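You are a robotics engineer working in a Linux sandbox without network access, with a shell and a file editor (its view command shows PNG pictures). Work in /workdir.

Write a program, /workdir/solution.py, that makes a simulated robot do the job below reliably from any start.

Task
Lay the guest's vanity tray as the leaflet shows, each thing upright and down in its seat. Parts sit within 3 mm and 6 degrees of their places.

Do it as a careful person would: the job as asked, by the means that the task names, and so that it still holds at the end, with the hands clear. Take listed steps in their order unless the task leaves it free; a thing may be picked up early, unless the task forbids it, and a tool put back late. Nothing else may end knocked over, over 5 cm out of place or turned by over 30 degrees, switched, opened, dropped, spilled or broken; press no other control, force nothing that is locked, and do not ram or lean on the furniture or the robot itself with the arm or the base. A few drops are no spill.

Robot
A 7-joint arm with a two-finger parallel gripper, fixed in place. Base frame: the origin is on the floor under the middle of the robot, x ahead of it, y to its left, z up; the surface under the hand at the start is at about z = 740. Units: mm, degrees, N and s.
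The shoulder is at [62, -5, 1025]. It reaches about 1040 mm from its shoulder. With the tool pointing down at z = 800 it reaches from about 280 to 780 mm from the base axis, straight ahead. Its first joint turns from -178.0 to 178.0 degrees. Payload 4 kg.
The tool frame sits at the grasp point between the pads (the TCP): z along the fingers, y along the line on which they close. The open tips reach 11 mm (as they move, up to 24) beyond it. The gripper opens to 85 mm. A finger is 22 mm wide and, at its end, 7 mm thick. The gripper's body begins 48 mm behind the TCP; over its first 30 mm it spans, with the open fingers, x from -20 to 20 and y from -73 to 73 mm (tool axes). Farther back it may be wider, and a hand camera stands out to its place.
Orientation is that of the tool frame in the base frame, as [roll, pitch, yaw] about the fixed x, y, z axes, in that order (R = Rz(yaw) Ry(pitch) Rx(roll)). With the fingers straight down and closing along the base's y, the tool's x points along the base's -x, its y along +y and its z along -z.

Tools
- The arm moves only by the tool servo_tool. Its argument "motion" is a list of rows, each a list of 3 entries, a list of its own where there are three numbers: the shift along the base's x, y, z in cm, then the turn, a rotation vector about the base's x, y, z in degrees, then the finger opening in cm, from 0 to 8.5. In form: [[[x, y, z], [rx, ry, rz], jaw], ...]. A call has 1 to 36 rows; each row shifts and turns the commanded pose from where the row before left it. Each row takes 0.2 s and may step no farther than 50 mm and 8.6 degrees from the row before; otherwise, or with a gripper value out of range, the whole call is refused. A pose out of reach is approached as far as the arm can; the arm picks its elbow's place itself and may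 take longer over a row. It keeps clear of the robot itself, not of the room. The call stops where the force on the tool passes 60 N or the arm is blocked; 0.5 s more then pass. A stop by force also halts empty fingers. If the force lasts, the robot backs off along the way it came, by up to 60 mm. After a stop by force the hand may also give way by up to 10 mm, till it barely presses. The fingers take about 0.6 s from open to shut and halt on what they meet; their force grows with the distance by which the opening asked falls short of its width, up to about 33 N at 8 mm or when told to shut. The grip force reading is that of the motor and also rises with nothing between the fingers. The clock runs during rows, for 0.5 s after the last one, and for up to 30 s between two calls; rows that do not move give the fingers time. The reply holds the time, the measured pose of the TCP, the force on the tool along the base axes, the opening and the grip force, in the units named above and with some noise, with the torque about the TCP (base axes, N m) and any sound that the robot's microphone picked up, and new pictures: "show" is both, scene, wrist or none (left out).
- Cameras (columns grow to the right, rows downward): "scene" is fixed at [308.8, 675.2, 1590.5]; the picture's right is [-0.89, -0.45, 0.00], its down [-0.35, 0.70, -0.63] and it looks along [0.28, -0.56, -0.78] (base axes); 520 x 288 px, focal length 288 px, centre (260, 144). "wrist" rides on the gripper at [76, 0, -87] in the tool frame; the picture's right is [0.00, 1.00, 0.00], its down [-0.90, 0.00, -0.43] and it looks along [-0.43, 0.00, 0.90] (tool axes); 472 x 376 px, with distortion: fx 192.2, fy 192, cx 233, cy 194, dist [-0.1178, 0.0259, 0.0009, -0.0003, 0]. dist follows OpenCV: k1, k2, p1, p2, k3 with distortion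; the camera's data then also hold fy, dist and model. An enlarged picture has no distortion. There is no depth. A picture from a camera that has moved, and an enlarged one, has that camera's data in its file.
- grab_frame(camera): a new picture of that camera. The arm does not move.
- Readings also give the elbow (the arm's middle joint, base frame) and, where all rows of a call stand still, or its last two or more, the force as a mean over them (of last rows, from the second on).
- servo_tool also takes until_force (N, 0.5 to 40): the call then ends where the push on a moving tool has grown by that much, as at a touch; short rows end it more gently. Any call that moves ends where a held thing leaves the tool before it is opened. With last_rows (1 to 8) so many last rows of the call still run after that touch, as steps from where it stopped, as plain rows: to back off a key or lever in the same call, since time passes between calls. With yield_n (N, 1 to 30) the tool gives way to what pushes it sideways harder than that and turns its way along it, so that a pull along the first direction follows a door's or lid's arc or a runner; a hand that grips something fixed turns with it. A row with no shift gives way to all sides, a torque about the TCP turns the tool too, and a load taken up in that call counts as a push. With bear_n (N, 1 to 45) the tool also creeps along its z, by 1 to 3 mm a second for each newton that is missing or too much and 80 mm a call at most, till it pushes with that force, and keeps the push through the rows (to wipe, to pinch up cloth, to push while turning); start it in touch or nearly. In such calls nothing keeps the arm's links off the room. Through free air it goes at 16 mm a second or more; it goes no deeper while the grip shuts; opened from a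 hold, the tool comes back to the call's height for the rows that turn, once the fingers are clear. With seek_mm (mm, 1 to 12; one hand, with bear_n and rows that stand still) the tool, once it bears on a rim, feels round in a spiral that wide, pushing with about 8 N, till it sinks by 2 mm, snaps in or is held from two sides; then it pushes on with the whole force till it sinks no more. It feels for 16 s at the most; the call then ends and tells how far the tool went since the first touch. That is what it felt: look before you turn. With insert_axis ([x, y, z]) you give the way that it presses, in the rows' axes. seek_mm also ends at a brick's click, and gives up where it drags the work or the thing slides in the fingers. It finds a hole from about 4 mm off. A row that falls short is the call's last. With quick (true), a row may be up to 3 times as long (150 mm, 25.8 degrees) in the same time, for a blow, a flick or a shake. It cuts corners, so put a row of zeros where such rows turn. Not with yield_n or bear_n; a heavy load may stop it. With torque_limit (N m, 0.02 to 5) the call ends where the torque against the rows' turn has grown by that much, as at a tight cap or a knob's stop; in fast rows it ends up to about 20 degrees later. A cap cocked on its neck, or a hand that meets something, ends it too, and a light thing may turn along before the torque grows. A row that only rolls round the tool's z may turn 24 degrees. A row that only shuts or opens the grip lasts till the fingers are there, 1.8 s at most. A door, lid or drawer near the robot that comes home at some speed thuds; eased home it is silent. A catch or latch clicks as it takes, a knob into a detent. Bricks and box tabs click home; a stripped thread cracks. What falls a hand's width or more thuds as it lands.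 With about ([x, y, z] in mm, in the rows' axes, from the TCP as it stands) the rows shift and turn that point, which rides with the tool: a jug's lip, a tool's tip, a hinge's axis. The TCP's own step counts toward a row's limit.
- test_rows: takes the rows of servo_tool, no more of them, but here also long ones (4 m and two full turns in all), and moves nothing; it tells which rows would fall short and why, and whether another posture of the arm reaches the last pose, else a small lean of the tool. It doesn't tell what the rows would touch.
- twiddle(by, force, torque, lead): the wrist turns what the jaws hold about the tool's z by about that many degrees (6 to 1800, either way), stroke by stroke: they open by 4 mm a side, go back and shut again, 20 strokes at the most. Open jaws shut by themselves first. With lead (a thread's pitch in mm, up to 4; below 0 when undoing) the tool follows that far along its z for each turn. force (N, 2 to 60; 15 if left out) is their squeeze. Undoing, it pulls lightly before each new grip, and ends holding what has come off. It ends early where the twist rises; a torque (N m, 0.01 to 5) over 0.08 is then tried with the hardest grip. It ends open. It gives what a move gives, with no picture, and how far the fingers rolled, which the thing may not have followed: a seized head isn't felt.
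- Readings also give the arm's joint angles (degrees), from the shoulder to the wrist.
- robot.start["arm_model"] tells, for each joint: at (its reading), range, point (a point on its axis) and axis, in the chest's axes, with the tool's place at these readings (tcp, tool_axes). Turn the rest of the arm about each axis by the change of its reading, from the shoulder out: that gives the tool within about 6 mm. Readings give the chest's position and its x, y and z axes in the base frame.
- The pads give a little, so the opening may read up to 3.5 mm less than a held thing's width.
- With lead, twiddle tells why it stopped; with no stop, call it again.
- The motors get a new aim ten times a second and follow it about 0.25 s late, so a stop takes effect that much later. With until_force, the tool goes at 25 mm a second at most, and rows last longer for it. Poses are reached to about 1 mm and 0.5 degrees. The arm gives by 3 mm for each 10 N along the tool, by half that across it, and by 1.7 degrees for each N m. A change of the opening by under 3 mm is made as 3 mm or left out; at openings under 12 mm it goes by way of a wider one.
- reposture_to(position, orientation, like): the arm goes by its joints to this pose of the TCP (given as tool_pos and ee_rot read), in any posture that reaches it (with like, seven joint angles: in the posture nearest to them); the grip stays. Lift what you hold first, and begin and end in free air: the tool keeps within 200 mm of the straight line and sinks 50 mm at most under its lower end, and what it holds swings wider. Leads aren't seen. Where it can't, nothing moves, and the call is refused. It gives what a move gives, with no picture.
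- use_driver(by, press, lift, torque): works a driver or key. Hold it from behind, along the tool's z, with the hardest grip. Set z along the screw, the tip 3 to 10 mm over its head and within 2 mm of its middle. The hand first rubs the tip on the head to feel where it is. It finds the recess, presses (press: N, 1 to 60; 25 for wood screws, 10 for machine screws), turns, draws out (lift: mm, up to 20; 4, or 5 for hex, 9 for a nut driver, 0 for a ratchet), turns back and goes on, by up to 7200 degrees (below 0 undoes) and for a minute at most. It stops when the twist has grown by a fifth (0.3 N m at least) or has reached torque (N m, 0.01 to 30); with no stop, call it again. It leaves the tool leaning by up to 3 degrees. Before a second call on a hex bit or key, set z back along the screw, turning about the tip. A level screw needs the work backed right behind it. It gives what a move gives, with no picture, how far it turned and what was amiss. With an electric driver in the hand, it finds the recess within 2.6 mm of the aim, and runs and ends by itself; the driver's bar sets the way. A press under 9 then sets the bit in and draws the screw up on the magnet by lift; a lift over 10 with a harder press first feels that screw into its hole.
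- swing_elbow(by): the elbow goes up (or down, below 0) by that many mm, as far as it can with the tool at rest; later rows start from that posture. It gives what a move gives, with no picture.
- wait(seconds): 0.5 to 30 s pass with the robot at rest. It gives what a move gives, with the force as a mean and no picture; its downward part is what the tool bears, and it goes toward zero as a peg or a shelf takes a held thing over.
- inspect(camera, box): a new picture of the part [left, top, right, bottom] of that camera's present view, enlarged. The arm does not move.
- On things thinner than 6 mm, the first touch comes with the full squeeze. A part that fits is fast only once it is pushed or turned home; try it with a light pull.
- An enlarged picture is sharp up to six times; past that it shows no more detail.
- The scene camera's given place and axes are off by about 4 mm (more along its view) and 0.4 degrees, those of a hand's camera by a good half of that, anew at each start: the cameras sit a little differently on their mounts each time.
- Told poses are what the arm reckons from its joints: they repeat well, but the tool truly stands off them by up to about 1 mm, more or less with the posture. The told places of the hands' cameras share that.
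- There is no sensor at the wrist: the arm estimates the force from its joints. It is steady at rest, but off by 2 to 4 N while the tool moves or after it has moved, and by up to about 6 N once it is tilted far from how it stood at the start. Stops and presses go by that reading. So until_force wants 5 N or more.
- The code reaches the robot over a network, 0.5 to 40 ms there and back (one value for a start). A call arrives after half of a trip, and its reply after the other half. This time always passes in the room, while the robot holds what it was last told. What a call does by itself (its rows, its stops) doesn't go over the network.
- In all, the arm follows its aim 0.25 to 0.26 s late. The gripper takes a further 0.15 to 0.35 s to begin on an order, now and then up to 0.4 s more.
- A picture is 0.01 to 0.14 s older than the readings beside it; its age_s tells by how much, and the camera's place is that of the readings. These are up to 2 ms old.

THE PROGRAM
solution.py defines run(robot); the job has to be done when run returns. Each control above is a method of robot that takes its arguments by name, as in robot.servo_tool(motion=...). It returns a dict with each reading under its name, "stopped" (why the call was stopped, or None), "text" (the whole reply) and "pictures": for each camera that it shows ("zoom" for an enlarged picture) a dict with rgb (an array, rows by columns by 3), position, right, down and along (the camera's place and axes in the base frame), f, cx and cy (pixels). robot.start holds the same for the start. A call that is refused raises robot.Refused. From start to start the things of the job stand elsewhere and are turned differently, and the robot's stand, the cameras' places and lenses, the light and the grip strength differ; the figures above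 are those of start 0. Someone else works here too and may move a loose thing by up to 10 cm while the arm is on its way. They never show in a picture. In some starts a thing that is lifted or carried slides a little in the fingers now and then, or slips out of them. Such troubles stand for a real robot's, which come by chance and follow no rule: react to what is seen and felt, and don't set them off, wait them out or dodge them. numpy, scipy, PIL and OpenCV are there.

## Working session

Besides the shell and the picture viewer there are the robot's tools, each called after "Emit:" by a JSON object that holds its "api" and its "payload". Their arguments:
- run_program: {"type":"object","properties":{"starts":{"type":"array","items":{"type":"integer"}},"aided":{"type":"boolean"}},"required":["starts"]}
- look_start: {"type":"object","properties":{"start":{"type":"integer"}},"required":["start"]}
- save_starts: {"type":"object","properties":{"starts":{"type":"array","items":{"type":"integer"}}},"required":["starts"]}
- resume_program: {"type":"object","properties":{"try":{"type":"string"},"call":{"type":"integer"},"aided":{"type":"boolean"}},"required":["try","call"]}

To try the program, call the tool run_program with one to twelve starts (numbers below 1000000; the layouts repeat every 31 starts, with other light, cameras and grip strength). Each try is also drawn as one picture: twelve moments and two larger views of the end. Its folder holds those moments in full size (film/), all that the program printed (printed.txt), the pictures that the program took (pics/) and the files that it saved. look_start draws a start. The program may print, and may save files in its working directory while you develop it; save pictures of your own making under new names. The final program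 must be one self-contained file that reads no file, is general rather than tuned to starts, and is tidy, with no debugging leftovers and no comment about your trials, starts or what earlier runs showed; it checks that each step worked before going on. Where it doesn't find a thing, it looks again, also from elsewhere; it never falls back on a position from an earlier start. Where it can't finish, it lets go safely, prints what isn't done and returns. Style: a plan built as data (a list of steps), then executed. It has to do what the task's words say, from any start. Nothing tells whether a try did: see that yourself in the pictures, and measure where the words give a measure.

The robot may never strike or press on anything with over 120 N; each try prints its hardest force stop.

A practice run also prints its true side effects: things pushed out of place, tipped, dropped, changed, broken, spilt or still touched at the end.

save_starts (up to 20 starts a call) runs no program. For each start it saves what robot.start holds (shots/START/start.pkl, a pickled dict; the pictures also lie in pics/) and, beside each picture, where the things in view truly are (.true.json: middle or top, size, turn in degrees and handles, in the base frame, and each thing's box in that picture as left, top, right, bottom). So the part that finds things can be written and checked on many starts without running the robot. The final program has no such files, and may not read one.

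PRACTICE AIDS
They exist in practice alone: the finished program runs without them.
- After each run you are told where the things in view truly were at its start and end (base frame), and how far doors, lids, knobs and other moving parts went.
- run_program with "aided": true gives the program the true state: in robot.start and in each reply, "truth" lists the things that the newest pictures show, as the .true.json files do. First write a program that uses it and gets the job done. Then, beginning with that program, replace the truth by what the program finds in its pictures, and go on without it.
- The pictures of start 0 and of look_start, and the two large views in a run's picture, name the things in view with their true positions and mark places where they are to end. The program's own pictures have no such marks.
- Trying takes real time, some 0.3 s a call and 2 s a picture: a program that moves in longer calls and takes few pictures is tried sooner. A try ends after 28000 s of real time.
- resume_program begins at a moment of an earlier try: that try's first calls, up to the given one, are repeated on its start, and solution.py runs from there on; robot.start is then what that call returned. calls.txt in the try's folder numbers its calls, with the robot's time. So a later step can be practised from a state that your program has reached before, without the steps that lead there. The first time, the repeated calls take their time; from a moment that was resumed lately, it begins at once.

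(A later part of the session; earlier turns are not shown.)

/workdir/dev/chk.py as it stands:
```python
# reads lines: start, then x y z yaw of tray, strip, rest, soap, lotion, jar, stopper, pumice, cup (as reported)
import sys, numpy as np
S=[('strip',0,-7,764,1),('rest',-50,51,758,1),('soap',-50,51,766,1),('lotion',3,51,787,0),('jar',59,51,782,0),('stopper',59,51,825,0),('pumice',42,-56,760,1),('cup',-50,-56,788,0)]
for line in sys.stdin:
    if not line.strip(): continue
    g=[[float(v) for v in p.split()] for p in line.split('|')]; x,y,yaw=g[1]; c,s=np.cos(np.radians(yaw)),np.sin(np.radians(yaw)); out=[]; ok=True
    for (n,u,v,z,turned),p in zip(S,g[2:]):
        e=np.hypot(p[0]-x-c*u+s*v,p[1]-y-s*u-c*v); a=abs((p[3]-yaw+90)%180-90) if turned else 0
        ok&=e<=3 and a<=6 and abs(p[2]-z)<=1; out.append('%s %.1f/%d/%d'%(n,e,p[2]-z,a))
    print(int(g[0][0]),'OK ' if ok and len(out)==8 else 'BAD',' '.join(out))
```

View /workdir/runs/069_start204/film.png

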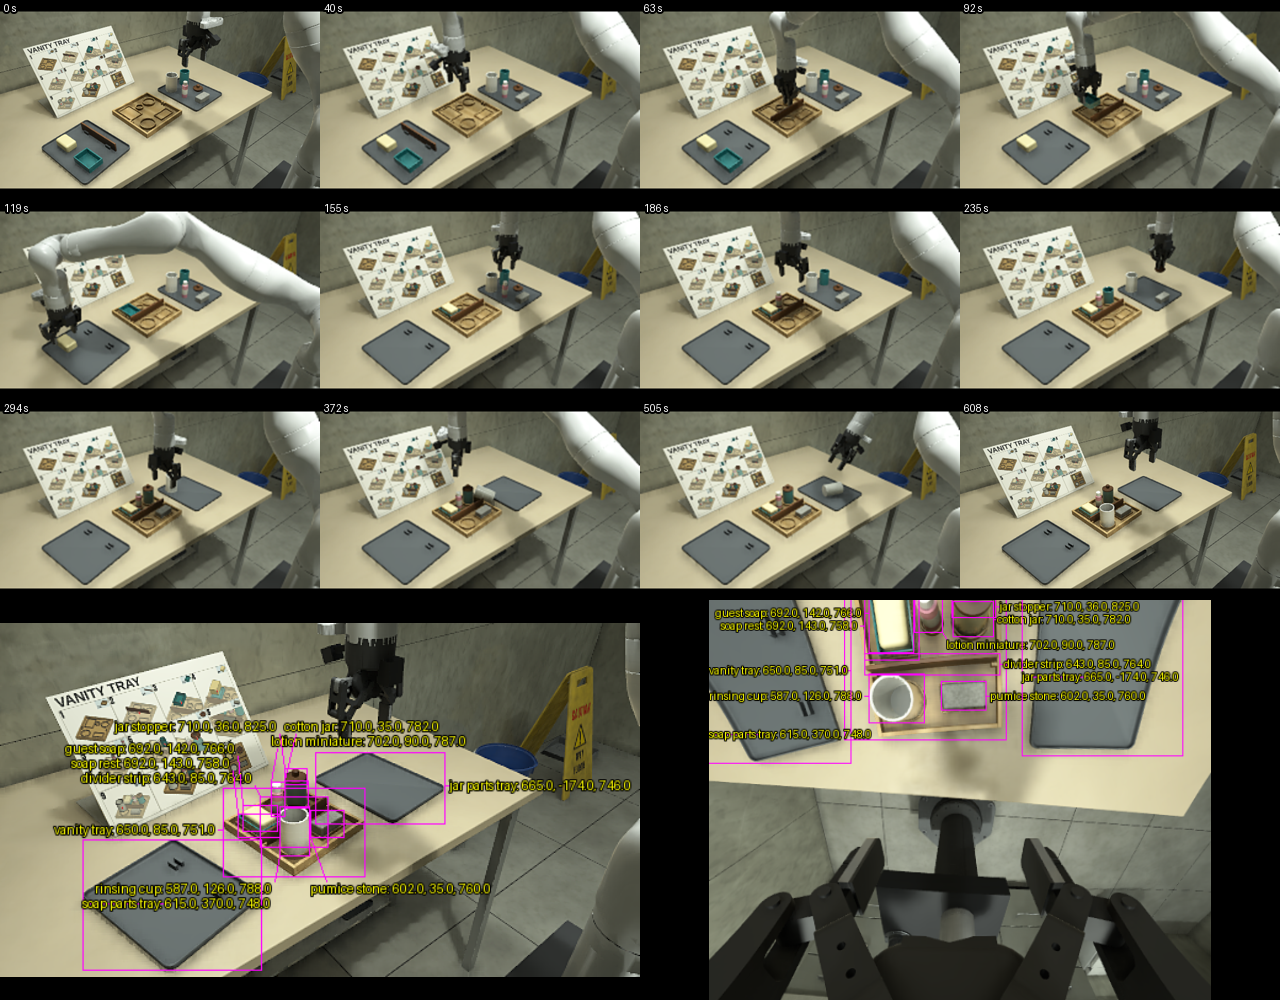

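Emit:
{"api": "run_program", "payload": {"starts": [215,216,217,218,219,220,221,222,223,224]}}

```text
start 215: the program ran to its end; ended at 360 s after 203 calls; force stops 0; side effects: none; picture: runs/070_start215/film.png
truly, at the start (base frame, mm): vanity tray middle [607.0, 134.0, 751.0], turned -93.0 degrees; divider strip middle [532.0, 323.0, 762.0], turned 171.0 degrees; soap rest middle [486.0, 421.0, 756.0], turned -99.0 degrees; guest soap middle [605.0, 403.0, 760.0], turned -99.0 degrees; lotion miniature middle [573.0, -109.0, 785.0], turned -81.0 degrees; cotton jar middle [671.0, -189.0, 780.0], turned -81.0 degrees; jar stopper middle [582.0, -203.0, 759.0], turned -81.0 degrees; pumice stone middle [504.0, -157.0, 758.0], turned -81.0 degrees; rinsing cup middle [657.0, -96.0, 786.0], turned -81.0 degrees; soap parts tray middle [540.0, 378.0, 748.0], turned -99.0 degrees; jar parts tray middle [590.0, -154.0, 746.0], turned -81.0 degrees
truly, at the end (base frame, mm): vanity tray middle [610.0, 134.0, 751.0], turned -93.0 degrees; divider strip middle [603.0, 134.0, 764.0], turned -93.0 degrees; soap rest middle [663.0, 181.0, 758.0], turned -93.0 degrees; guest soap middle [663.0, 182.0, 766.0], turned -93.0 degrees; lotion miniature middle [661.0, 129.0, 787.0], turned -70.0 degrees; cotton jar middle [658.0, 73.0, 782.0], turned -9.0 degrees; jar stopper middle [658.0, 73.0, 825.0], turned -55.0 degrees; pumice stone middle [552.0, 95.0, 760.0], turned 87.0 degrees; rinsing cup middle [557.0, 187.0, 788.0], turned -40.0 degrees; soap parts tray middle [540.0, 377.0, 748.0], turned -99.0 degrees; jar parts tray middle [590.0, -154.0, 746.0], turned -81.0 degrees
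The tray is laid.

start 216: the program ran to its end; ended at 347 s after 202 calls; force stops 0; side effects: none; picture: runs/070_start216/film.png
truly, at the start (base frame, mm): vanity tray middle [669.0, 109.0, 751.0], turned -59.0 degrees; divider strip middle [626.0, 371.0, 762.0], turned -160.0 degrees; soap rest middle [539.0, 435.0, 756.0], turned -70.0 degrees; guest soap middle [652.0, 476.0, 760.0], turned -70.0 degrees; lotion miniature middle [647.0, -125.0, 785.0], turned -83.0 degrees; cotton jar middle [742.0, -208.0, 780.0], turned -83.0 degrees; jar stopper middle [652.0, -219.0, 759.0], turned -83.0 degrees; pumice stone middle [576.0, -170.0, 758.0], turned -83.0 degrees; rinsing cup middle [731.0, -115.0, 786.0], turned -83.0 degrees; jar parts tray middle [662.0, -170.0, 746.0], turned -83.0 degrees; soap parts tray middle [608.0, 422.0, 748.0], turned -70.0 degrees; vanity tray leaflet middle [959.0, 91.0, 873.0], turned -84.0 degrees
truly, at the end (base frame, mm): vanity tray middle [672.0, 109.0, 751.0], turned -59.0 degrees; divider strip middle [667.0, 105.0, 764.0], turned 121.0 degrees; soap rest middle [690.0, 177.0, 758.0], turned -59.0 degrees; guest soap middle [690.0, 178.0, 766.0], turned -59.0 degrees; lotion miniature middle [718.0, 133.0, 787.0], turned -37.0 degrees; cotton jar middle [747.0, 85.0, 782.0], turned -83.0 degrees; jar stopper middle [747.0, 85.0, 825.0], turned -67.0 degrees; pumice stone middle [645.0, 45.0, 760.0], turned -60.0 degrees; rinsing cup middle [599.0, 124.0, 788.0], turned -54.0 degrees; soap parts tray middle [608.0, 422.0, 748.0], turned -70.0 degrees; jar parts tray middle [662.0, -170.0, 746.0], turned -83.0 degrees
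The tray is laid.

start 217: the program ran to its end; ended at 490 s after 273 calls; force stops 0; side effects: none; picture: runs/070_start217/film.png
truly, at the start (base frame, mm): vanity tray middle [605.0, 93.0, 751.0], turned -94.0 degrees; divider strip middle [574.0, 299.0, 762.0], turned 172.0 degrees; soap rest middle [526.0, 396.0, 756.0], turned -98.0 degrees; guest soap middle [645.0, 380.0, 760.0], turned -98.0 degrees; lotion miniature middle [583.0, -189.0, 785.0], turned -93.0 degrees; cotton jar middle [664.0, -287.0, 780.0], turned -93.0 degrees; jar stopper middle [574.0, -282.0, 759.0], turned -93.0 degrees; pumice stone middle [507.0, -222.0, 758.0], turned -93.0 degrees; rinsing cup middle [668.0, -193.0, 786.0], turned -93.0 degrees; jar parts tray middle [591.0, -236.0, 746.0], turned -93.0 degrees
truly, at the end (base frame, mm): vanity tray middle [606.0, 93.0, 751.0], turned -94.0 degrees; divider strip middle [599.0, 93.0, 764.0], turned -94.0 degrees; soap rest middle [660.0, 140.0, 758.0], turned -94.0 degrees; guest soap middle [660.0, 140.0, 766.0], turned -94.0 degrees; lotion miniature middle [657.0, 87.0, 787.0], turned -82.0 degrees; cotton jar middle [653.0, 31.0, 782.0], turned -7.0 degrees; jar stopper middle [653.0, 32.0, 825.0], turned -67.0 degrees; pumice stone middle [547.0, 55.0, 760.0], turned 86.0 degrees; rinsing cup middle [554.0, 147.0, 788.0], turned -73.0 degrees; jar parts tray middle [556.0, -209.0, 746.0], turned -98.0 degrees; soap parts tray middle [581.0, 353.0, 748.0], turned -98.0 degrees
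Trouble: the part slipped out of the fingers.
Trouble: the arm met something on its way.
Trouble: the part slipped out of the fingers.
The tray is laid.

start 218: the program ran to its end; ended at 352 s after 208 calls; force stops 0; side effects: none; picture: runs/070_start218/film.png
truly, at the start (base frame, mm): vanity tray middle [609.0, 213.0, 751.0], turned -89.0 degrees; divider strip middle [555.0, 433.0, 762.0], turned 170.0 degrees; soap rest middle [512.0, 532.0, 756.0], turned -100.0 degrees; guest soap middle [630.0, 511.0, 760.0], turned -100.0 degrees; lotion miniature middle [594.0, -27.0, 785.0], turned -79.0 degrees; cotton jar middle [696.0, -102.0, 780.0], turned -79.0 degrees; jar stopper middle [607.0, -120.0, 759.0], turned -79.0 degrees; pumice stone middle [528.0, -77.0, 758.0], turned -79.0 degrees; rinsing cup middle [677.0, -10.0, 786.0], turned -79.0 degrees; jar parts tray middle [613.0, -71.0, 746.0], turned -79.0 degrees
truly, at the end (base frame, mm): vanity tray middle [611.0, 214.0, 751.0], turned -89.0 degrees; divider strip middle [604.0, 214.0, 764.0], turned -89.0 degrees; soap rest middle [661.0, 265.0, 758.0], turned -89.0 degrees; guest soap middle [661.0, 265.0, 766.0], turned -89.0 degrees; lotion miniature middle [663.0, 212.0, 787.0], turned -78.0 degrees; cotton jar middle [663.0, 156.0, 782.0], turned -2.0 degrees; jar stopper middle [664.0, 156.0, 825.0], turned -48.0 degrees; pumice stone middle [555.0, 172.0, 760.0], turned 91.0 degrees; rinsing cup middle [554.0, 264.0, 788.0], turned -48.0 degrees; soap parts tray middle [565.0, 487.0, 748.0], turned -100.0 degrees; jar parts tray middle [613.0, -71.0, 746.0], turned -79.0 degrees
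The tray is laid.

start 219: the program ran to its end; ended at 401 s after 230 calls; force stops 0; side effects: none; picture: runs/070_start219/film.png
truly, at the start (base frame, mm): vanity tray middle [544.0, 154.0, 751.0], turned -98.0 degrees; divider strip middle [525.0, 378.0, 762.0], turned 171.0 degrees; soap rest middle [480.0, 476.0, 756.0], turned -99.0 degrees; guest soap middle [598.0, 457.0, 760.0], turned -99.0 degrees; lotion miniature middle [552.0, -126.0, 785.0], turned -90.0 degrees; cotton jar middle [637.0, -219.0, 780.0], turned -90.0 degrees; jar stopper middle [547.0, -220.0, 759.0], turned -90.0 degrees; pumice stone middle [477.0, -163.0, 758.0], turned -90.0 degrees; rinsing cup middle [637.0, -125.0, 786.0], turned -90.0 degrees; soap parts tray middle [533.0, 432.0, 748.0], turned -99.0 degrees
truly, at the end (base frame, mm): vanity tray middle [544.0, 155.0, 751.0], turned -98.0 degrees; divider strip middle [537.0, 157.0, 764.0], turned -98.0 degrees; soap rest middle [602.0, 198.0, 758.0], turned -98.0 degrees; guest soap middle [601.0, 198.0, 766.0], turned -99.0 degrees; lotion miniature middle [595.0, 145.0, 787.0], turned -38.0 degrees; cotton jar middle [587.0, 90.0, 782.0], turned -8.0 degrees; jar stopper middle [586.0, 90.0, 825.0], turned -58.0 degrees; pumice stone middle [482.0, 122.0, 760.0], turned 82.0 degrees; rinsing cup middle [496.0, 212.0, 788.0], turned -53.0 degrees; jar parts tray middle [562.0, -173.0, 746.0], turned -90.0 degrees; soap parts tray middle [533.0, 431.0, 748.0], turned -99.0 degrees
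Trouble: the part slipped out of the fingers.
The tray is laid.

start 220: the program ran to its end; ended at 368 s after 215 calls; force stops 0; side effects: none; picture: runs/070_start220/film.png
truly, at the start (base frame, mm): vanity tray middle [639.0, 122.0, 751.0], turned -85.0 degrees; divider strip middle [615.0, 351.0, 762.0], turned 178.0 degrees; soap rest middle [558.0, 443.0, 756.0], turned -92.0 degrees; guest soap middle [678.0, 438.0, 760.0], turned -92.0 degrees; lotion miniature middle [675.0, -144.0, 785.0], turned -84.0 degrees; cotton jar middle [769.0, -230.0, 780.0], turned -84.0 degrees; jar stopper middle [679.0, -238.0, 759.0], turned -84.0 degrees; pumice stone middle [604.0, -189.0, 758.0], turned -84.0 degrees; rinsing cup middle [760.0, -136.0, 786.0], turned -84.0 degrees
truly, at the end (base frame, mm): vanity tray middle [639.0, 122.0, 751.0], turned -85.0 degrees; divider strip middle [632.0, 122.0, 764.0], turned -85.0 degrees; soap rest middle [686.0, 176.0, 758.0], turned -85.0 degrees; guest soap middle [686.0, 176.0, 766.0], turned -85.0 degrees; lotion miniature middle [691.0, 124.0, 787.0], turned -64.0 degrees; cotton jar middle [695.0, 68.0, 782.0], turned 11.0 degrees; jar stopper middle [696.0, 68.0, 825.0], turned -2.0 degrees; pumice stone middle [587.0, 76.0, 760.0], turned 95.0 degrees; rinsing cup middle [579.0, 167.0, 788.0], turned -49.0 degrees; soap parts tray middle [617.0, 406.0, 748.0], turned -92.0 degrees
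The tray is laid.

start 221: the program ran to its end; ended at 358 s after 204 calls; force stops 0; side effects: none; picture: runs/070_start221/film.png
truly, at the start (base frame, mm): vanity tray middle [608.0, 17.0, 751.0], turned -91.0 degrees; divider strip middle [602.0, 231.0, 762.0], turned -159.0 degrees; soap rest middle [514.0, 293.0, 756.0], turned -69.0 degrees; guest soap middle [626.0, 336.0, 760.0], turned -69.0 degrees; lotion miniature middle [608.0, -210.0, 785.0], turned -92.0 degrees; cotton jar middle [689.0, -308.0, 780.0], turned -92.0 degrees; jar stopper middle [599.0, -304.0, 759.0], turned -92.0 degrees; pumice stone middle [532.0, -244.0, 758.0], turned -92.0 degrees; rinsing cup middle [693.0, -214.0, 786.0], turned -92.0 degrees; soap parts tray middle [582.0, 282.0, 748.0], turned -69.0 degrees
truly, at the end (base frame, mm): vanity tray middle [609.0, 17.0, 751.0], turned -91.0 degrees; divider strip middle [602.0, 17.0, 764.0], turned -91.0 degrees; soap rest middle [661.0, 66.0, 758.0], turned -91.0 degrees; guest soap middle [660.0, 65.0, 766.0], turned -91.0 degrees; lotion miniature middle [661.0, 13.0, 787.0], turned -78.0 degrees; cotton jar middle [660.0, -43.0, 782.0], turned -93.0 degrees; jar stopper middle [660.0, -43.0, 825.0], turned -64.0 degrees; pumice stone middle [553.0, -24.0, 760.0], turned -91.0 degrees; rinsing cup middle [555.0, 68.0, 788.0], turned -63.0 degrees; soap parts tray middle [582.0, 282.0, 748.0], turned -69.0 degrees; jar parts tray middle [616.0, -258.0, 746.0], turned -92.0 degrees
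The tray is laid.

start 222: the program ran to its end; ended at 355 s after 202 calls; force stops 0; side effects: none; picture: runs/070_start222/film.png
truly, at the start (base frame, mm): vanity tray middle [605.0, 103.0, 751.0], turned -74.0 degrees; divider strip middle [573.0, 298.0, 762.0], turned 178.0 degrees; soap rest middle [517.0, 390.0, 756.0], turned -92.0 degrees; guest soap middle [637.0, 386.0, 760.0], turned -92.0 degrees; lotion miniature middle [569.0, -169.0, 785.0], turned -79.0 degrees; cotton jar middle [671.0, -244.0, 780.0], turned -79.0 degrees; jar stopper middle [583.0, -262.0, 759.0], turned -79.0 degrees; pumice stone middle [503.0, -220.0, 758.0], turned -79.0 degrees; rinsing cup middle [653.0, -152.0, 786.0], turned -79.0 degrees; soap parts tray middle [576.0, 353.0, 748.0], turned -92.0 degrees
truly, at the end (base frame, mm): vanity tray middle [606.0, 102.0, 751.0], turned -75.0 degrees; divider strip middle [600.0, 100.0, 764.0], turned 105.0 degrees; soap rest middle [643.0, 164.0, 758.0], turned -75.0 degrees; guest soap middle [643.0, 164.0, 766.0], turned -74.0 degrees; lotion miniature middle [657.0, 113.0, 787.0], turned -48.0 degrees; cotton jar middle [672.0, 58.0, 782.0], turned -78.0 degrees; jar stopper middle [672.0, 58.0, 825.0], turned -48.0 degrees; pumice stone middle [564.0, 47.0, 760.0], turned -75.0 degrees; rinsing cup middle [539.0, 134.0, 788.0], turned -48.0 degrees; jar parts tray middle [588.0, -213.0, 746.0], turned -79.0 degrees; soap parts tray middle [576.0, 353.0, 748.0], turned -92.0 degrees
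The tray is laid.

start 223: the program ran to its end; ended at 347 s after 206 calls; force stops 0; side effects: none; picture: runs/070_start223/film.png
truly, at the start (base frame, mm): vanity tray middle [591.0, 73.0, 751.0], turned -73.0 degrees; divider strip middle [561.0, 288.0, 762.0], turned -173.0 degrees; soap rest middle [490.0, 369.0, 756.0], turned -83.0 degrees; guest soap middle [609.0, 385.0, 760.0], turned -83.0 degrees; lotion miniature middle [592.0, -165.0, 785.0], turned -101.0 degrees; cotton jar middle [659.0, -273.0, 780.0], turned -101.0 degrees; jar stopper middle [570.0, -256.0, 759.0], turned -101.0 degrees; pumice stone middle [512.0, -188.0, 758.0], turned -101.0 degrees; rinsing cup middle [676.0, -181.0, 786.0], turned -101.0 degrees; soap parts tray middle [554.0, 342.0, 748.0], turned -83.0 degrees
truly, at the end (base frame, mm): vanity tray middle [591.0, 72.0, 751.0], turned -73.0 degrees; divider strip middle [585.0, 70.0, 764.0], turned 107.0 degrees; soap rest middle [625.0, 136.0, 758.0], turned -73.0 degrees; guest soap middle [626.0, 136.0, 766.0], turned -73.0 degrees; lotion miniature middle [641.0, 85.0, 787.0], turned -69.0 degrees; cotton jar middle [657.0, 30.0, 782.0], turned -84.0 degrees; jar stopper middle [658.0, 30.0, 825.0], turned -70.0 degrees; pumice stone middle [550.0, 15.0, 760.0], turned -73.0 degrees; rinsing cup middle [522.0, 104.0, 788.0], turned -69.0 degrees; soap parts tray middle [554.0, 342.0, 748.0], turned -83.0 degrees; jar parts tray middle [594.0, -213.0, 746.0], turned -101.0 degrees
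The tray is laid.

start 224: the program ran to its end; ended at 352 s after 201 calls; force stops 0; side effects: none; picture: runs/070_start224/film.png
truly, at the start (base frame, mm): vanity tray middle [585.0, 190.0, 751.0], turned -92.0 degrees; divider strip middle [588.0, 374.0, 762.0], turned -177.0 degrees; soap rest middle [524.0, 460.0, 756.0], turned -87.0 degrees; guest soap middle [643.0, 467.0, 760.0], turned -87.0 degrees; lotion miniature middle [593.0, -28.0, 785.0], turned -87.0 degrees; cotton jar middle [684.0, -117.0, 780.0], turned -87.0 degrees; jar stopper middle [594.0, -123.0, 759.0], turned -87.0 degrees; pumice stone middle [521.0, -70.0, 758.0], turned -87.0 degrees; rinsing cup middle [678.0, -23.0, 786.0], turned -87.0 degrees; jar parts tray middle [606.0, -75.0, 746.0], turned -87.0 degrees
truly, at the end (base frame, mm): vanity tray middle [585.0, 190.0, 751.0], turned -92.0 degrees; divider strip middle [578.0, 190.0, 764.0], turned -92.0 degrees; soap rest middle [638.0, 239.0, 758.0], turned -92.0 degrees; guest soap middle [637.0, 239.0, 766.0], turned -92.0 degrees; lotion miniature middle [637.0, 185.0, 787.0], turned -89.0 degrees; cotton jar middle [634.0, 130.0, 782.0], turned -14.0 degrees; jar stopper middle [635.0, 130.0, 825.0], turned -58.0 degrees; pumice stone middle [527.0, 150.0, 760.0], turned 88.0 degrees; rinsing cup middle [531.0, 243.0, 788.0], turned -59.0 degrees; soap parts tray middle [585.0, 429.0, 748.0], turned -87.0 degrees; jar parts tray middle [606.0, -75.0, 746.0], turned -87.0 degrees
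The tray is laid.
```

```bash
cd /workdir/dev; md5sum ../solution.py; python3 chk.py <<'E'
215|610 134 -93|603 134 764 -93|663 181 758 -93|663 182 766 -93|661 129 787|658 73 782|658 73 825|552 95 760 87|557 187 788
216|672 109 -59|667 105 764 121|690 177 758 -59|690 178 766 -59|718 133 787|747 85 782|747 85 825|645 45 760 -60|599 124 788
217|606 93 -94|599 93 764 -94|660 140 758 -94|660 140 766 -94|657 87 787|653 31 782|653 32 825|547 55 760 86|554 147 788
218|611 214 -89|604 214 764 -89|661 265 758 -89|661 265 766 -89|663 212 787|663 156 782|664 156 825|555 172 760 91|554 264 788
219|544 155 -98|537 157 764 -98|602 198 758 -98|601 198 766 -99|595 145 787|587 90 782|586 90 825|482 122 760 82|496 212 788
220|639 122 -85|632 122 764 -85|686 176 758 -85|686 176 766 -85|691 124 787|695 68 782|696 68 825|587 76 760 95|579 167 788
221|609 17 -91|602 17 764 -91|661 66 758 -91|660 65 766 -91|661 13 787|660 -43 782|660 -43 825|553 -24 760 -91|555 68 788
222|606 102 -75|600 100 764 105|643 164 758 -75|643 164 766 -74|657 113 787|672 58 782|672 58 825|564 47 760 -75|539 134 788
223|591 72 -73|585 70 764 107|625 136 758 -73|626 136 766 -73|641 85 787|657 30 782|658 30 825|550 15 760 -73|522 104 788
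224|585 190 -92|578 190 764 -92|638 239 758 -92|637 239 766 -92|637 185 787|634 130 782|635 130 825|527 150 760 88|531 243 788
E
cat ../runs/070_start217/printed.txt; cut -c1-170 ../runs/070_start217/calls.txt | sed -n 75,175p
```

```text
128912585b2f6ac4f67e55c99cc5d6b3  ../solution.py
215 OK  strip 0.4/0/0 rest 0.6/0/0 soap 0.9/0/0 lotion 0.7/0/0 jar 0.6/0/0 stopper 0.6/0/0 pumice 0.1/0/0 cup 0.3/0/0
216 OK  strip 1.1/0/0 rest 1.1/0/0 soap 0.1/0/0 lotion 0.8/0/0 jar 0.9/0/0 stopper 0.9/0/0 pumice 1.1/0/1 cup 1.2/0/0
217 OK  strip 0.5/0/0 rest 0.8/0/0 soap 0.8/0/0 lotion 0.6/0/0 jar 0.5/0/0 stopper 1.4/0/0 pumice 0.2/0/0 cup 0.4/0/0
218 OK  strip 0.1/0/0 rest 0.2/0/0 soap 0.2/0/0 lotion 1.0/0/0 jar 0.1/0/0 stopper 1.0/0/0 pumice 1.2/0/0 cup 1.0/0/0
219 OK  strip 1.0/0/0 rest 0.8/0/0 soap 0.7/0/1 lotion 0.9/0/0 jar 0.9/0/0 stopper 0.6/0/0 pumice 1.1/0/0 cup 0.6/0/0
220 OK  strip 0.6/0/0 rest 0.6/0/0 soap 0.6/0/0 lotion 1.1/0/0 jar 0.3/0/0 stopper 1.1/0/0 pumice 0.7/0/0 cup 0.2/0/0
221 OK  strip 0.1/0/0 rest 0.2/0/0 soap 1.4/0/0 lotion 1.1/0/0 jar 1.0/0/0 stopper 1.0/0/0 pumice 0.7/0/0 cup 1.1/0/0
222 OK  strip 0.8/0/0 rest 0.8/0/0 soap 0.8/0/1 lotion 1.2/0/0 jar 1.5/0/0 stopper 1.5/0/0 pumice 1.2/0/0 cup 1.8/0/0
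223 OK  strip 0.7/0/0 rest 1.3/0/0 soap 1.5/0/0 lotion 1.0/0/0 jar 0.5/0/0 stopper 1.1/0/0 pumice 0.5/0/0 cup 1.0/0/0
224 OK  strip 0.2/0/0 rest 0.9/0/0 soap 1.1/0/0 lotion 1.2/0/0 jar 0.7/0/0 stopper 1.3/0/0 pumice 0.6/0/0 cup 1.1/0/0
Trouble: the part slipped out of the fingers.
Trouble: the arm met something on its way.
Trouble: the part slipped out of the fingers.
The tray is laid.
75 134.6 s inspect
76 137.8 s servo_tool
77 137.8 s inspect
78 143.3 s servo_tool
79 143.3 s inspect
80 144.7 s servo_tool
81 144.7 s inspect
82 147.8 s servo_tool
83 148.9 s servo_tool
84 150.3 s servo_tool
85 153.4 s servo_tool
86 153.4 s inspect
87 155.9 s servo_tool
88 155.9 s inspect
89 159.0 s servo_tool
90 159.7 s servo_tool
91 160.8 s servo_tool
92 162.7 s servo_tool
93 164.3 s servo_tool
94 167.1 s servo_tool
95 167.1 s inspect
96 170.2 s servo_tool
97 170.2 s inspect
98 173.3 s servo_tool
99 173.3 s inspect
100 179.9 s servo_tool
101 179.9 s inspect
102 181.4 s servo_tool
103 181.4 s inspect
104 184.1 s servo_tool
105 185.4 s servo_tool
106 187.3 s servo_tool
107 189.0 s servo_tool
108 192.3 s servo_tool
109 192.3 s inspect
110 195.0 s servo_tool
111 195.0 s inspect
112 198.3 s servo_tool
113 199.4 s servo_tool
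114 201.1 s servo_tool
115 202.4 s servo_tool
116 204.8 s servo_tool
117 204.8 s inspect
118 207.9 s servo_tool
119 207.9 s inspect
120 211.0 s servo_tool
121 211.0 s inspect
122 216.3 s servo_tool
123 216.3 s inspect
124 217.9 s servo_tool
125 217.9 s inspect
126 219.8 s servo_tool
127 221.1 s servo_tool
128 223.5 s servo_tool
129 227.0 s servo_tool
130 227.0 s inspect
131 229.1 s servo_tool
132 229.1 s inspect
133 231.9 s servo_tool
134 232.8 s servo_tool
135 234.1 s servo_tool
136 235.2 s servo_tool
137 236.3 s servo_tool
138 238.1 s servo_tool
139 241.4 s servo_tool
140 242.7 s servo_tool
141 243.5 s servo_tool
142 244.6 s servo_tool
143 245.7 s servo_tool
144 248.6 s servo_tool
145 248.6 s inspect
146 251.7 s servo_tool
147 251.7 s inspect
148 254.9 s servo_tool
149 254.9 s inspect
150 262.6 s servo_tool
151 262.6 s inspect
152 264.1 s servo_tool
153 264.1 s inspect
154 266.3 s servo_tool
155 267.4 s servo_tool
156 269.3 s servo_tool
157 271.6 s servo_tool
158 272.5 s servo_tool
159 274.2 s servo_tool
160 275.9 s servo_tool
161 275.9 s inspect
162 278.1 s servo_tool
163 278.1 s inspect
164 280.4 s servo_tool
165 280.4 s inspect
166 285.2 s servo_tool
167 285.2 s inspect
168 288.5 s servo_tool
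169 288.5 s inspect
170 291.6 s servo_tool
171 291.6 s inspect
172 298.9 s servo_tool
173 298.9 s inspect
174 302.0 s servo_tool
175 302.0 s inspect
```

View /workdir/runs/070_start217/film.png

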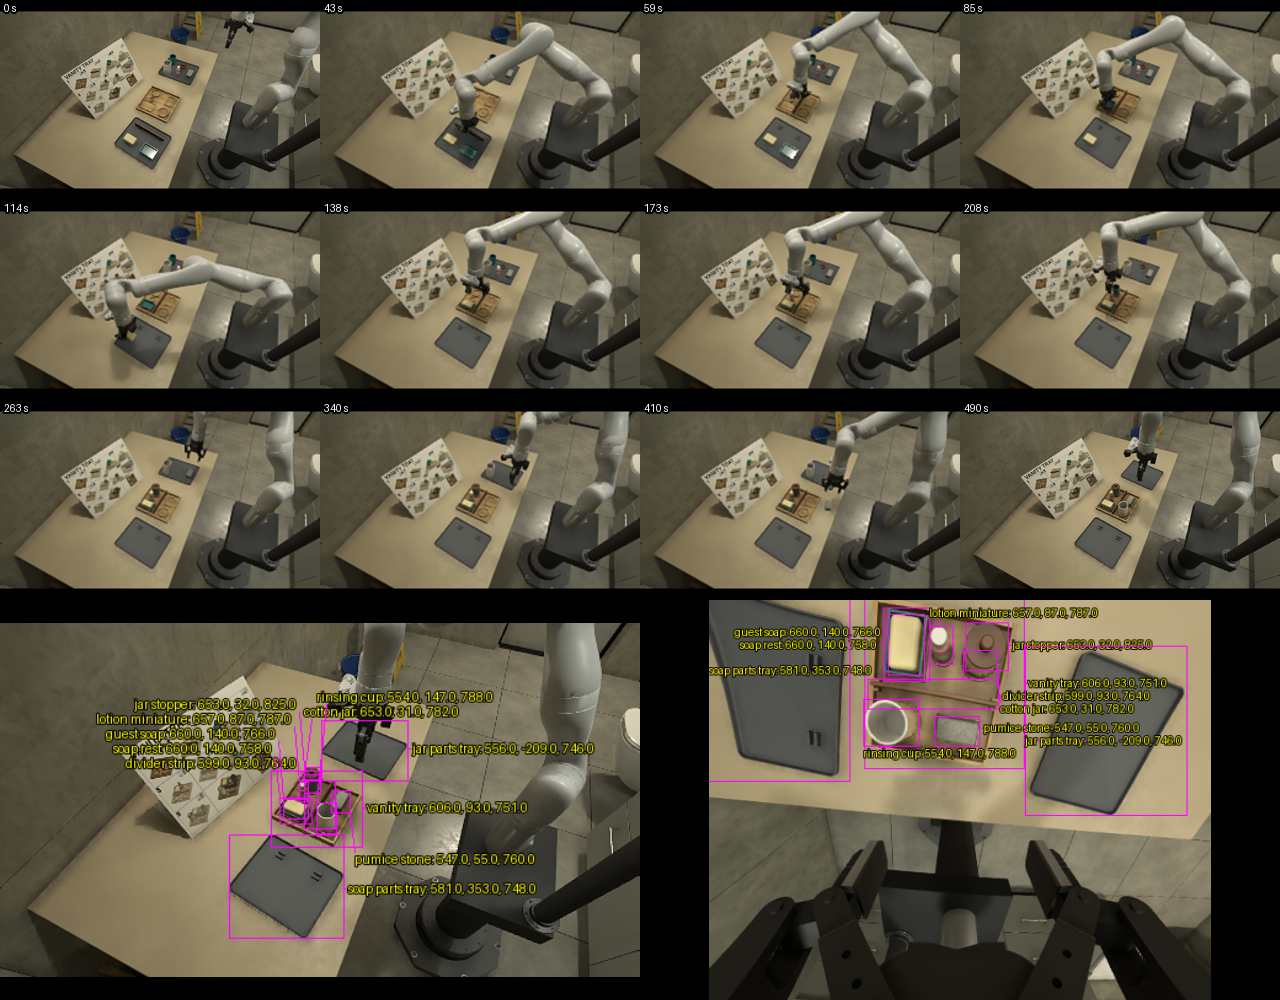

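```bash
cd /workdir/dev; cat m4_arm.py; sed -n 1,95p m5_world.py
```

```text
# ---------------------------------------------------------------- moving

SHOULDER = np.array([60.0, 0.0, 1025.0])
UPPER_ARM, FOREARM, HAND_LENGTH = 420.8, 314.3, 309.5
TRAVEL_Z = 905.0        # the empty hand clears everything on the table at this height
NECK_SLIDE = 35.0       # about how far a bottle slides before its neck is between the fingers


def tool_axes(heading, lean=0.0):
    """Fingers down with the camera toward the heading, and leaning to point that way."""
    return turn(0, 0, heading) @ turn(0, -lean, 0) @ np.diag([1.0, -1.0, -1.0])


def bearing(hand):
    return np.degrees(np.arctan2(hand[1, 3], hand[0, 3] - SHOULDER[0]))


def twist(hand):
    """How far the last joint is turned at this pose, roughly."""
    x, y = hand[:3, 0], hand[:3, 1]
    return wrap(np.degrees(np.arctan2(x[1] + y[0], x[0] - y[1])) - bearing(hand))


def in_reach(hand):
    wrist = hand[:3, 3] - HAND_LENGTH * hand[:3, 2] - SHOULDER
    span = np.linalg.norm(wrist)
    if not 330 < span < 712 or np.hypot(wrist[0], wrist[1]) < 170 or abs(twist(hand)) > 140:
        return False
    dip = np.arccos((span ** 2 + FOREARM ** 2 - UPPER_ARM ** 2) / (2 * span * FOREARM))
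    forearm = np.cos(dip) * unit(wrist) - np.sin(dip) * unit(UP - wrist * wrist[2] / span ** 2)
    return forearm @ hand[:3, 2] > np.cos(np.radians(108))


def at_height(hand, z):
    """The pose above this one at height z, drawn toward the robot if that brings it into reach."""
    high = shifted(hand, (z - hand[2, 3]) * UP)
    inward = turn(0, 0, bearing(hand)) @ [-1, 0, 0]
    return next(filter(in_reach, (shifted(high, pull * inward) for pull in range(0, 41, 5))), high)


class Arm:
    def __init__(self, robot):
        self.robot = robot
        self.jaw = 85.0
        self.held = None    # the pose of what is held, in the tool frame
        self.read(robot.start)
        self.aim = self.hand

    def read(self, reply):
        self.hand = pose(reply["tool_pos"], Rotation.from_euler("xyz", reply["ee_rot"], degrees=True).as_matrix())
        self.opening, self.joints = reply["opening"], reply["joint angles"]
        self.force = np.linalg.norm(reply["force"])
        return reply["stopped"]

    def send(self, poses, **options):
        """Commands the hand through poses; tells why it was stopped, if it was."""
        rows = [[((b - a)[:3, 3] / 10).tolist(), rotvec(b[:3, :3] @ a[:3, :3].T).tolist(), self.jaw / 10]
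                for a, b in zip([self.aim] + poses, poses)]
        width = self.opening
        for first in range(0, len(rows), 36):
            stopped = self.read(self.robot.servo_tool(motion=rows[first:first + 36], **options))
            if stopped:
                break
        # Rows count from the commanded pose, which the hand meets only to a millimetre.
        self.aim = self.hand if stopped or self.miss(poses[-1]) > 2.5 else self.way(poses[-1], self.hand)[0](0.25)
        if self.held is not None and (self.opening < self.jaw + 1.5 or "left the tool" in (stopped or "")):
            self.held = None
            raise Mishap("the part slipped out of the fingers")
        if self.held is not None and self.opening < width - 4:
            self.held = self.held @ pose(-NECK_SLIDE * UP)
            raise Mishap("the part slid till the fingers caught it by its neck")
        return stopped

    def way(self, start, goal):
        """A straight way as a function of the share gone, and the turn on it; it never winds the last joint up."""
        wound = twist(start) if abs(twist(start)) < 150 else self.joints[6] + wrap(twist(start) - self.joints[6])
        swing = twist(goal) + bearing(goal) - wound - bearing(start)
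        hinge = np.cross(start[:3, 2], goal[:3, 2])
        lean = unit(hinge) * np.degrees(np.arctan2(np.linalg.norm(hinge), start[:3, 2] @ goal[:3, 2]))
        roll = wrap(yaw_of(start[:3, :3].T @ turn(*-lean) @ goal[:3, :3]) + swing) - swing

        def at(share):
            return pose(start[:3, 3] + share * (goal - start)[:3, 3],
                        turn(*(share * lean)) @ start[:3, :3] @ turn(0, 0, share * roll))
        return at, abs(roll) + np.linalg.norm(lean)

    def glide(self, goal, stride=40.0, **options):
        """Moves straight to a pose with a soft start and end, by `stride` mm a row at most."""
        at, angle = self.way(self.aim, goal)
        need = max(np.linalg.norm((goal - self.aim)[:3, 3]) / stride, angle / 7.5)
        paces = [1.0]
        while sum(paces) / max(paces) < need or (len(paces) < 3 and need > 0.3):
            count = len(paces) + 1
            paces = [min(i + 1, count - i, 3) for i in range(count)]
        return self.send([at(share) for share in np.cumsum(paces) / sum(paces)], **options)

    def miss(self, goal):
        return max(np.linalg.norm((goal - self.hand)[:3, 3]), np.linalg.norm(rotvec(goal[:3, :3] @ self.hand[:3, :3].T)))

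    def go(self, goal, stride=40.0, within_mm=2.0, **options):
        """Moves to a pose, and checks that it got there."""
        for _ in range(3):
            if self.glide(goal, stride, **options) or self.force > 14:
                raise Mishap("the arm met something on its way")
            if self.miss(goal) < within_mm:
                return
        if self.miss(goal) > 3:
            raise Mishap("the arm does not get where it should")

    def rise_to(self, z, stride=25.0):
        if self.hand[2, 3] < z - 2:
            self.go(at_height(self.aim, z), stride, within_mm=3)

    def withdraw(self):
        """Lifts the hand over everything, and straightens the arm if it has drifted into a twisted posture."""
        if max(abs(self.joints[2]), abs(self.joints[4])) > 70 or self.joints[5] < 0:
            self.glide(at_height(self.aim, max(self.aim[2, 3], TRAVEL_Z + 90)), 25)
            heading = bearing(self.hand)
            self.read(self.robot.reposture_to(position=(turn(0, 0, heading) @ [520, 0, 1020]).tolist(),
                                              orientation=[180, 0, heading], like=[heading, 25, 0, 80, 0, 75, 0]))
            self.aim = self.hand
        self.rise_to(TRAVEL_Z)

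    def park(self):
        """Takes the hand well clear of the table."""
        heading = bearing(self.hand)
        self.go(pose(turn(0, 0, heading) @ [500, 0, 1020], tool_axes(heading)), within_mm=10)

    def press(self, goal, force):
        """Lowers the hand to a pose and beyond till it meets that force, then eases off."""
        beyond = shifted(goal, -(1 + 0.6 * force) * UP)
        if not self.glide(beyond, 2.5, until_force=force):
            self.aim = beyond
            self.ease_off(goal)

    def bear_down(self, goal, force):
        """Builds up a heavy push on what is at a pose, in stages, then eases off.

        Under such a load the arm gives outward, so the push is aimed a little inward.
        """
        for depth in (26, 31, 36):
            beyond = shifted(goal, depth * turn(0, 0, bearing(goal)) @ [-0.15, 0, -1])
            if self.glide(beyond, 2.5):
                return
            self.aim = beyond
            if self.force > force or (self.hand - goal)[2, 3] < -4:
                break
        self.ease_off(goal)

    def ease_off(self, goal):
        """Takes the push away, with the hand over a pose at the height that it has reached."""
        self.send([shifted(goal, (self.hand - goal)[2, 3] * UP)])

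    def drag(self, start, end, force):
        """Sets the hand on what is at one pose, and draws it to another while it bears on it with that force."""
        self.press(start, force)
        self.send([self.aim] * 5, bear_n=force)
        self.glide(shifted(self.aim, (end - start)[:3, 3]), 5, bear_n=force, until_force=2 * force)

    def feel_in(self, force):
        """Feels round for the seat on whose rim the held part bears, and pushes the part in."""
        self.send([self.aim] * 4, bear_n=force, seek_mm=2.5, insert_axis=[0, 0, -1])

    def grip(self, opening):
        self.jaw = float(np.clip(opening, 0, 85))
        self.send([self.aim])


# ---------------------------------------------------------------- knowing what stands where

SURVEY = [(520, azimuth) for azimuth in (-20, 10, 40)]
WIDER_SURVEY = [(600, -35), (600, 55), (400, 55), (400, 10), (400, -35), (650, 10)]
LEAFLET_SURVEY = [(680, 10, 70), (680, -15, 70), (680, 35, 70)]
WIDE_BOX = [63, 40, 403, 310]
FOUND, FAINT = 1.2, 1.0     # the merit from which a thing counts as spotted, at once and as a last resort
WRONG_COLOUR = -0.6         # the colour match below which a thing is not there


def ahead(points):
    return (points[..., 0] > 500) & (np.linalg.norm(points[..., :2], axis=-1) < 1250)


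class World:
    """The poses of the things, and the looks that keep them up to date."""

    def __init__(self, robot, arm):
        self.robot, self.arm = robot, arm
        self.scene, self.wrist = (Camera(name, robot.start["pictures"][name]) for name in ("scene", "wrist"))
        self.mount = inverse(arm.hand) @ self.picture_of(self.wrist, self.wrist.lens).told
        self.table = np.zeros((0, 2))   # the table top's outline
        self.places = {}        # name: pose
        self.laid = {}          # name: pose in the tray's frame, of the parts that are in their seats
        self.vague = set()      # parts that have fallen or sit askew, and are yet to be measured
        self.spots = []         # free, level places to set a part down
        self.tried = []         # points where a part has been set down
        self.slides = []        # the starts and the shifts of the slides that have been tried
        self.creep = np.zeros(2)    # the sum of the tray's small shifts, which come from the hand's pushes
        self.forget_touches()

    def forget_touches(self):
        self.bumps = []         # points where a finger met something unseen
        self.ledges = {}        # name: the height below which the fingers pinch something else along with that part
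        self.misses = []        # poses of the hand at which the fingers did not get hold of a part

    def note(self, name, place):
        shift = (place - self.places.get(name, place))[:2, 3]
        if name == TRAY and np.linalg.norm(shift) < 12:
            self.creep += shift
        self.places[name] = place
        if name == TRAY:
            self.places.update({part: place @ local for part, local in self.laid.items()})

    def middle_of(self, name):
        return carry(self.places[name], THINGS[name].middle)

    def stands(self, name):
        """Whether a part is known to stand upright on the table or on a tray's floor."""
        return name not in self.vague and tilt_of(self.places[name]) < 1 and self.places[name][2, 3] < TABLE_Z + 8

    def is_astray(self, name):
        """Whether a part is known to be neither in its seat nor standing ready beside the vanity tray."""
        if name in self.laid or name not in self.places:
            return False
        return not self.stands(name) or np.abs(carry(inverse(self.places[TRAY]), self.middle_of(name))).max() < 100

    def is_tray_creeping(self):
        return np.linalg.norm(self.creep) > 40

    def has_seat(self, step):
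        """Whether what a part goes into is in its place."""
        return step.base == TRAY or step.base in self.laid

    def seat_of(self, step, yaw=0.0):
        return self.places[step.base] @ flat(*step.seat, yaw)

    def is_covered(self, name):
        """Whether a part that has been laid is hidden by the one that goes into it."""
        tops = [step for step in PLAN if step.base == name and step.part in self.places and self.has_seat(step)]
        return any(np.linalg.norm(carry(self.places[step.part] - self.seat_of(step), THINGS[step.part].middle)) < 30
                   for step in tops)

    def rise_of(self, step, place):
        """How high a part at this pose stands over its seat; infinite if it is not in line with it."""
        x, y, z = carry(place - self.seat_of(step), THINGS[step.part].middle)
        return z if np.hypot(x, y) < 4 and tilt_of(place) < 15 else np.inf

    def room(self, points, but=()):
        """How far points are from the floor and from the known things but some."""
        floor, gaps = FLOORS["slate"], [np.linalg.norm(points - bump, axis=1) - 5 for bump in self.bumps]
        for name, place in self.places.items():
            thing, local = THINGS[name], carry(inverse(place), points)
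            beyond = np.linalg.norm(local - thing.middle, axis=1).min() - thing.radius
            if name in STEPS and beyond < 5:
                floor = np.clip(carry(place, thing.hull)[:, 2].min(), TABLE_Z, floor)
            if name not in but and beyond < 60:
                gaps += [solid.distance(local) - (20 if name == LEAFLET else 0) for solid in thing.solids]
        return np.min(gaps + [points[:, 2] - floor], 0)

    def neighbours(self, name, place):
        """The parts within a finger's reach of one at this pose that can be lifted by themselves, the nearest first."""
        hull, gaps = carry(place, THINGS[name].hull), {}
        bound = {part for part in self.laid if STEPS[part].tight or self.is_covered(part)}
        for other in set(STEPS) & set(self.places) - {name} - bound:
```

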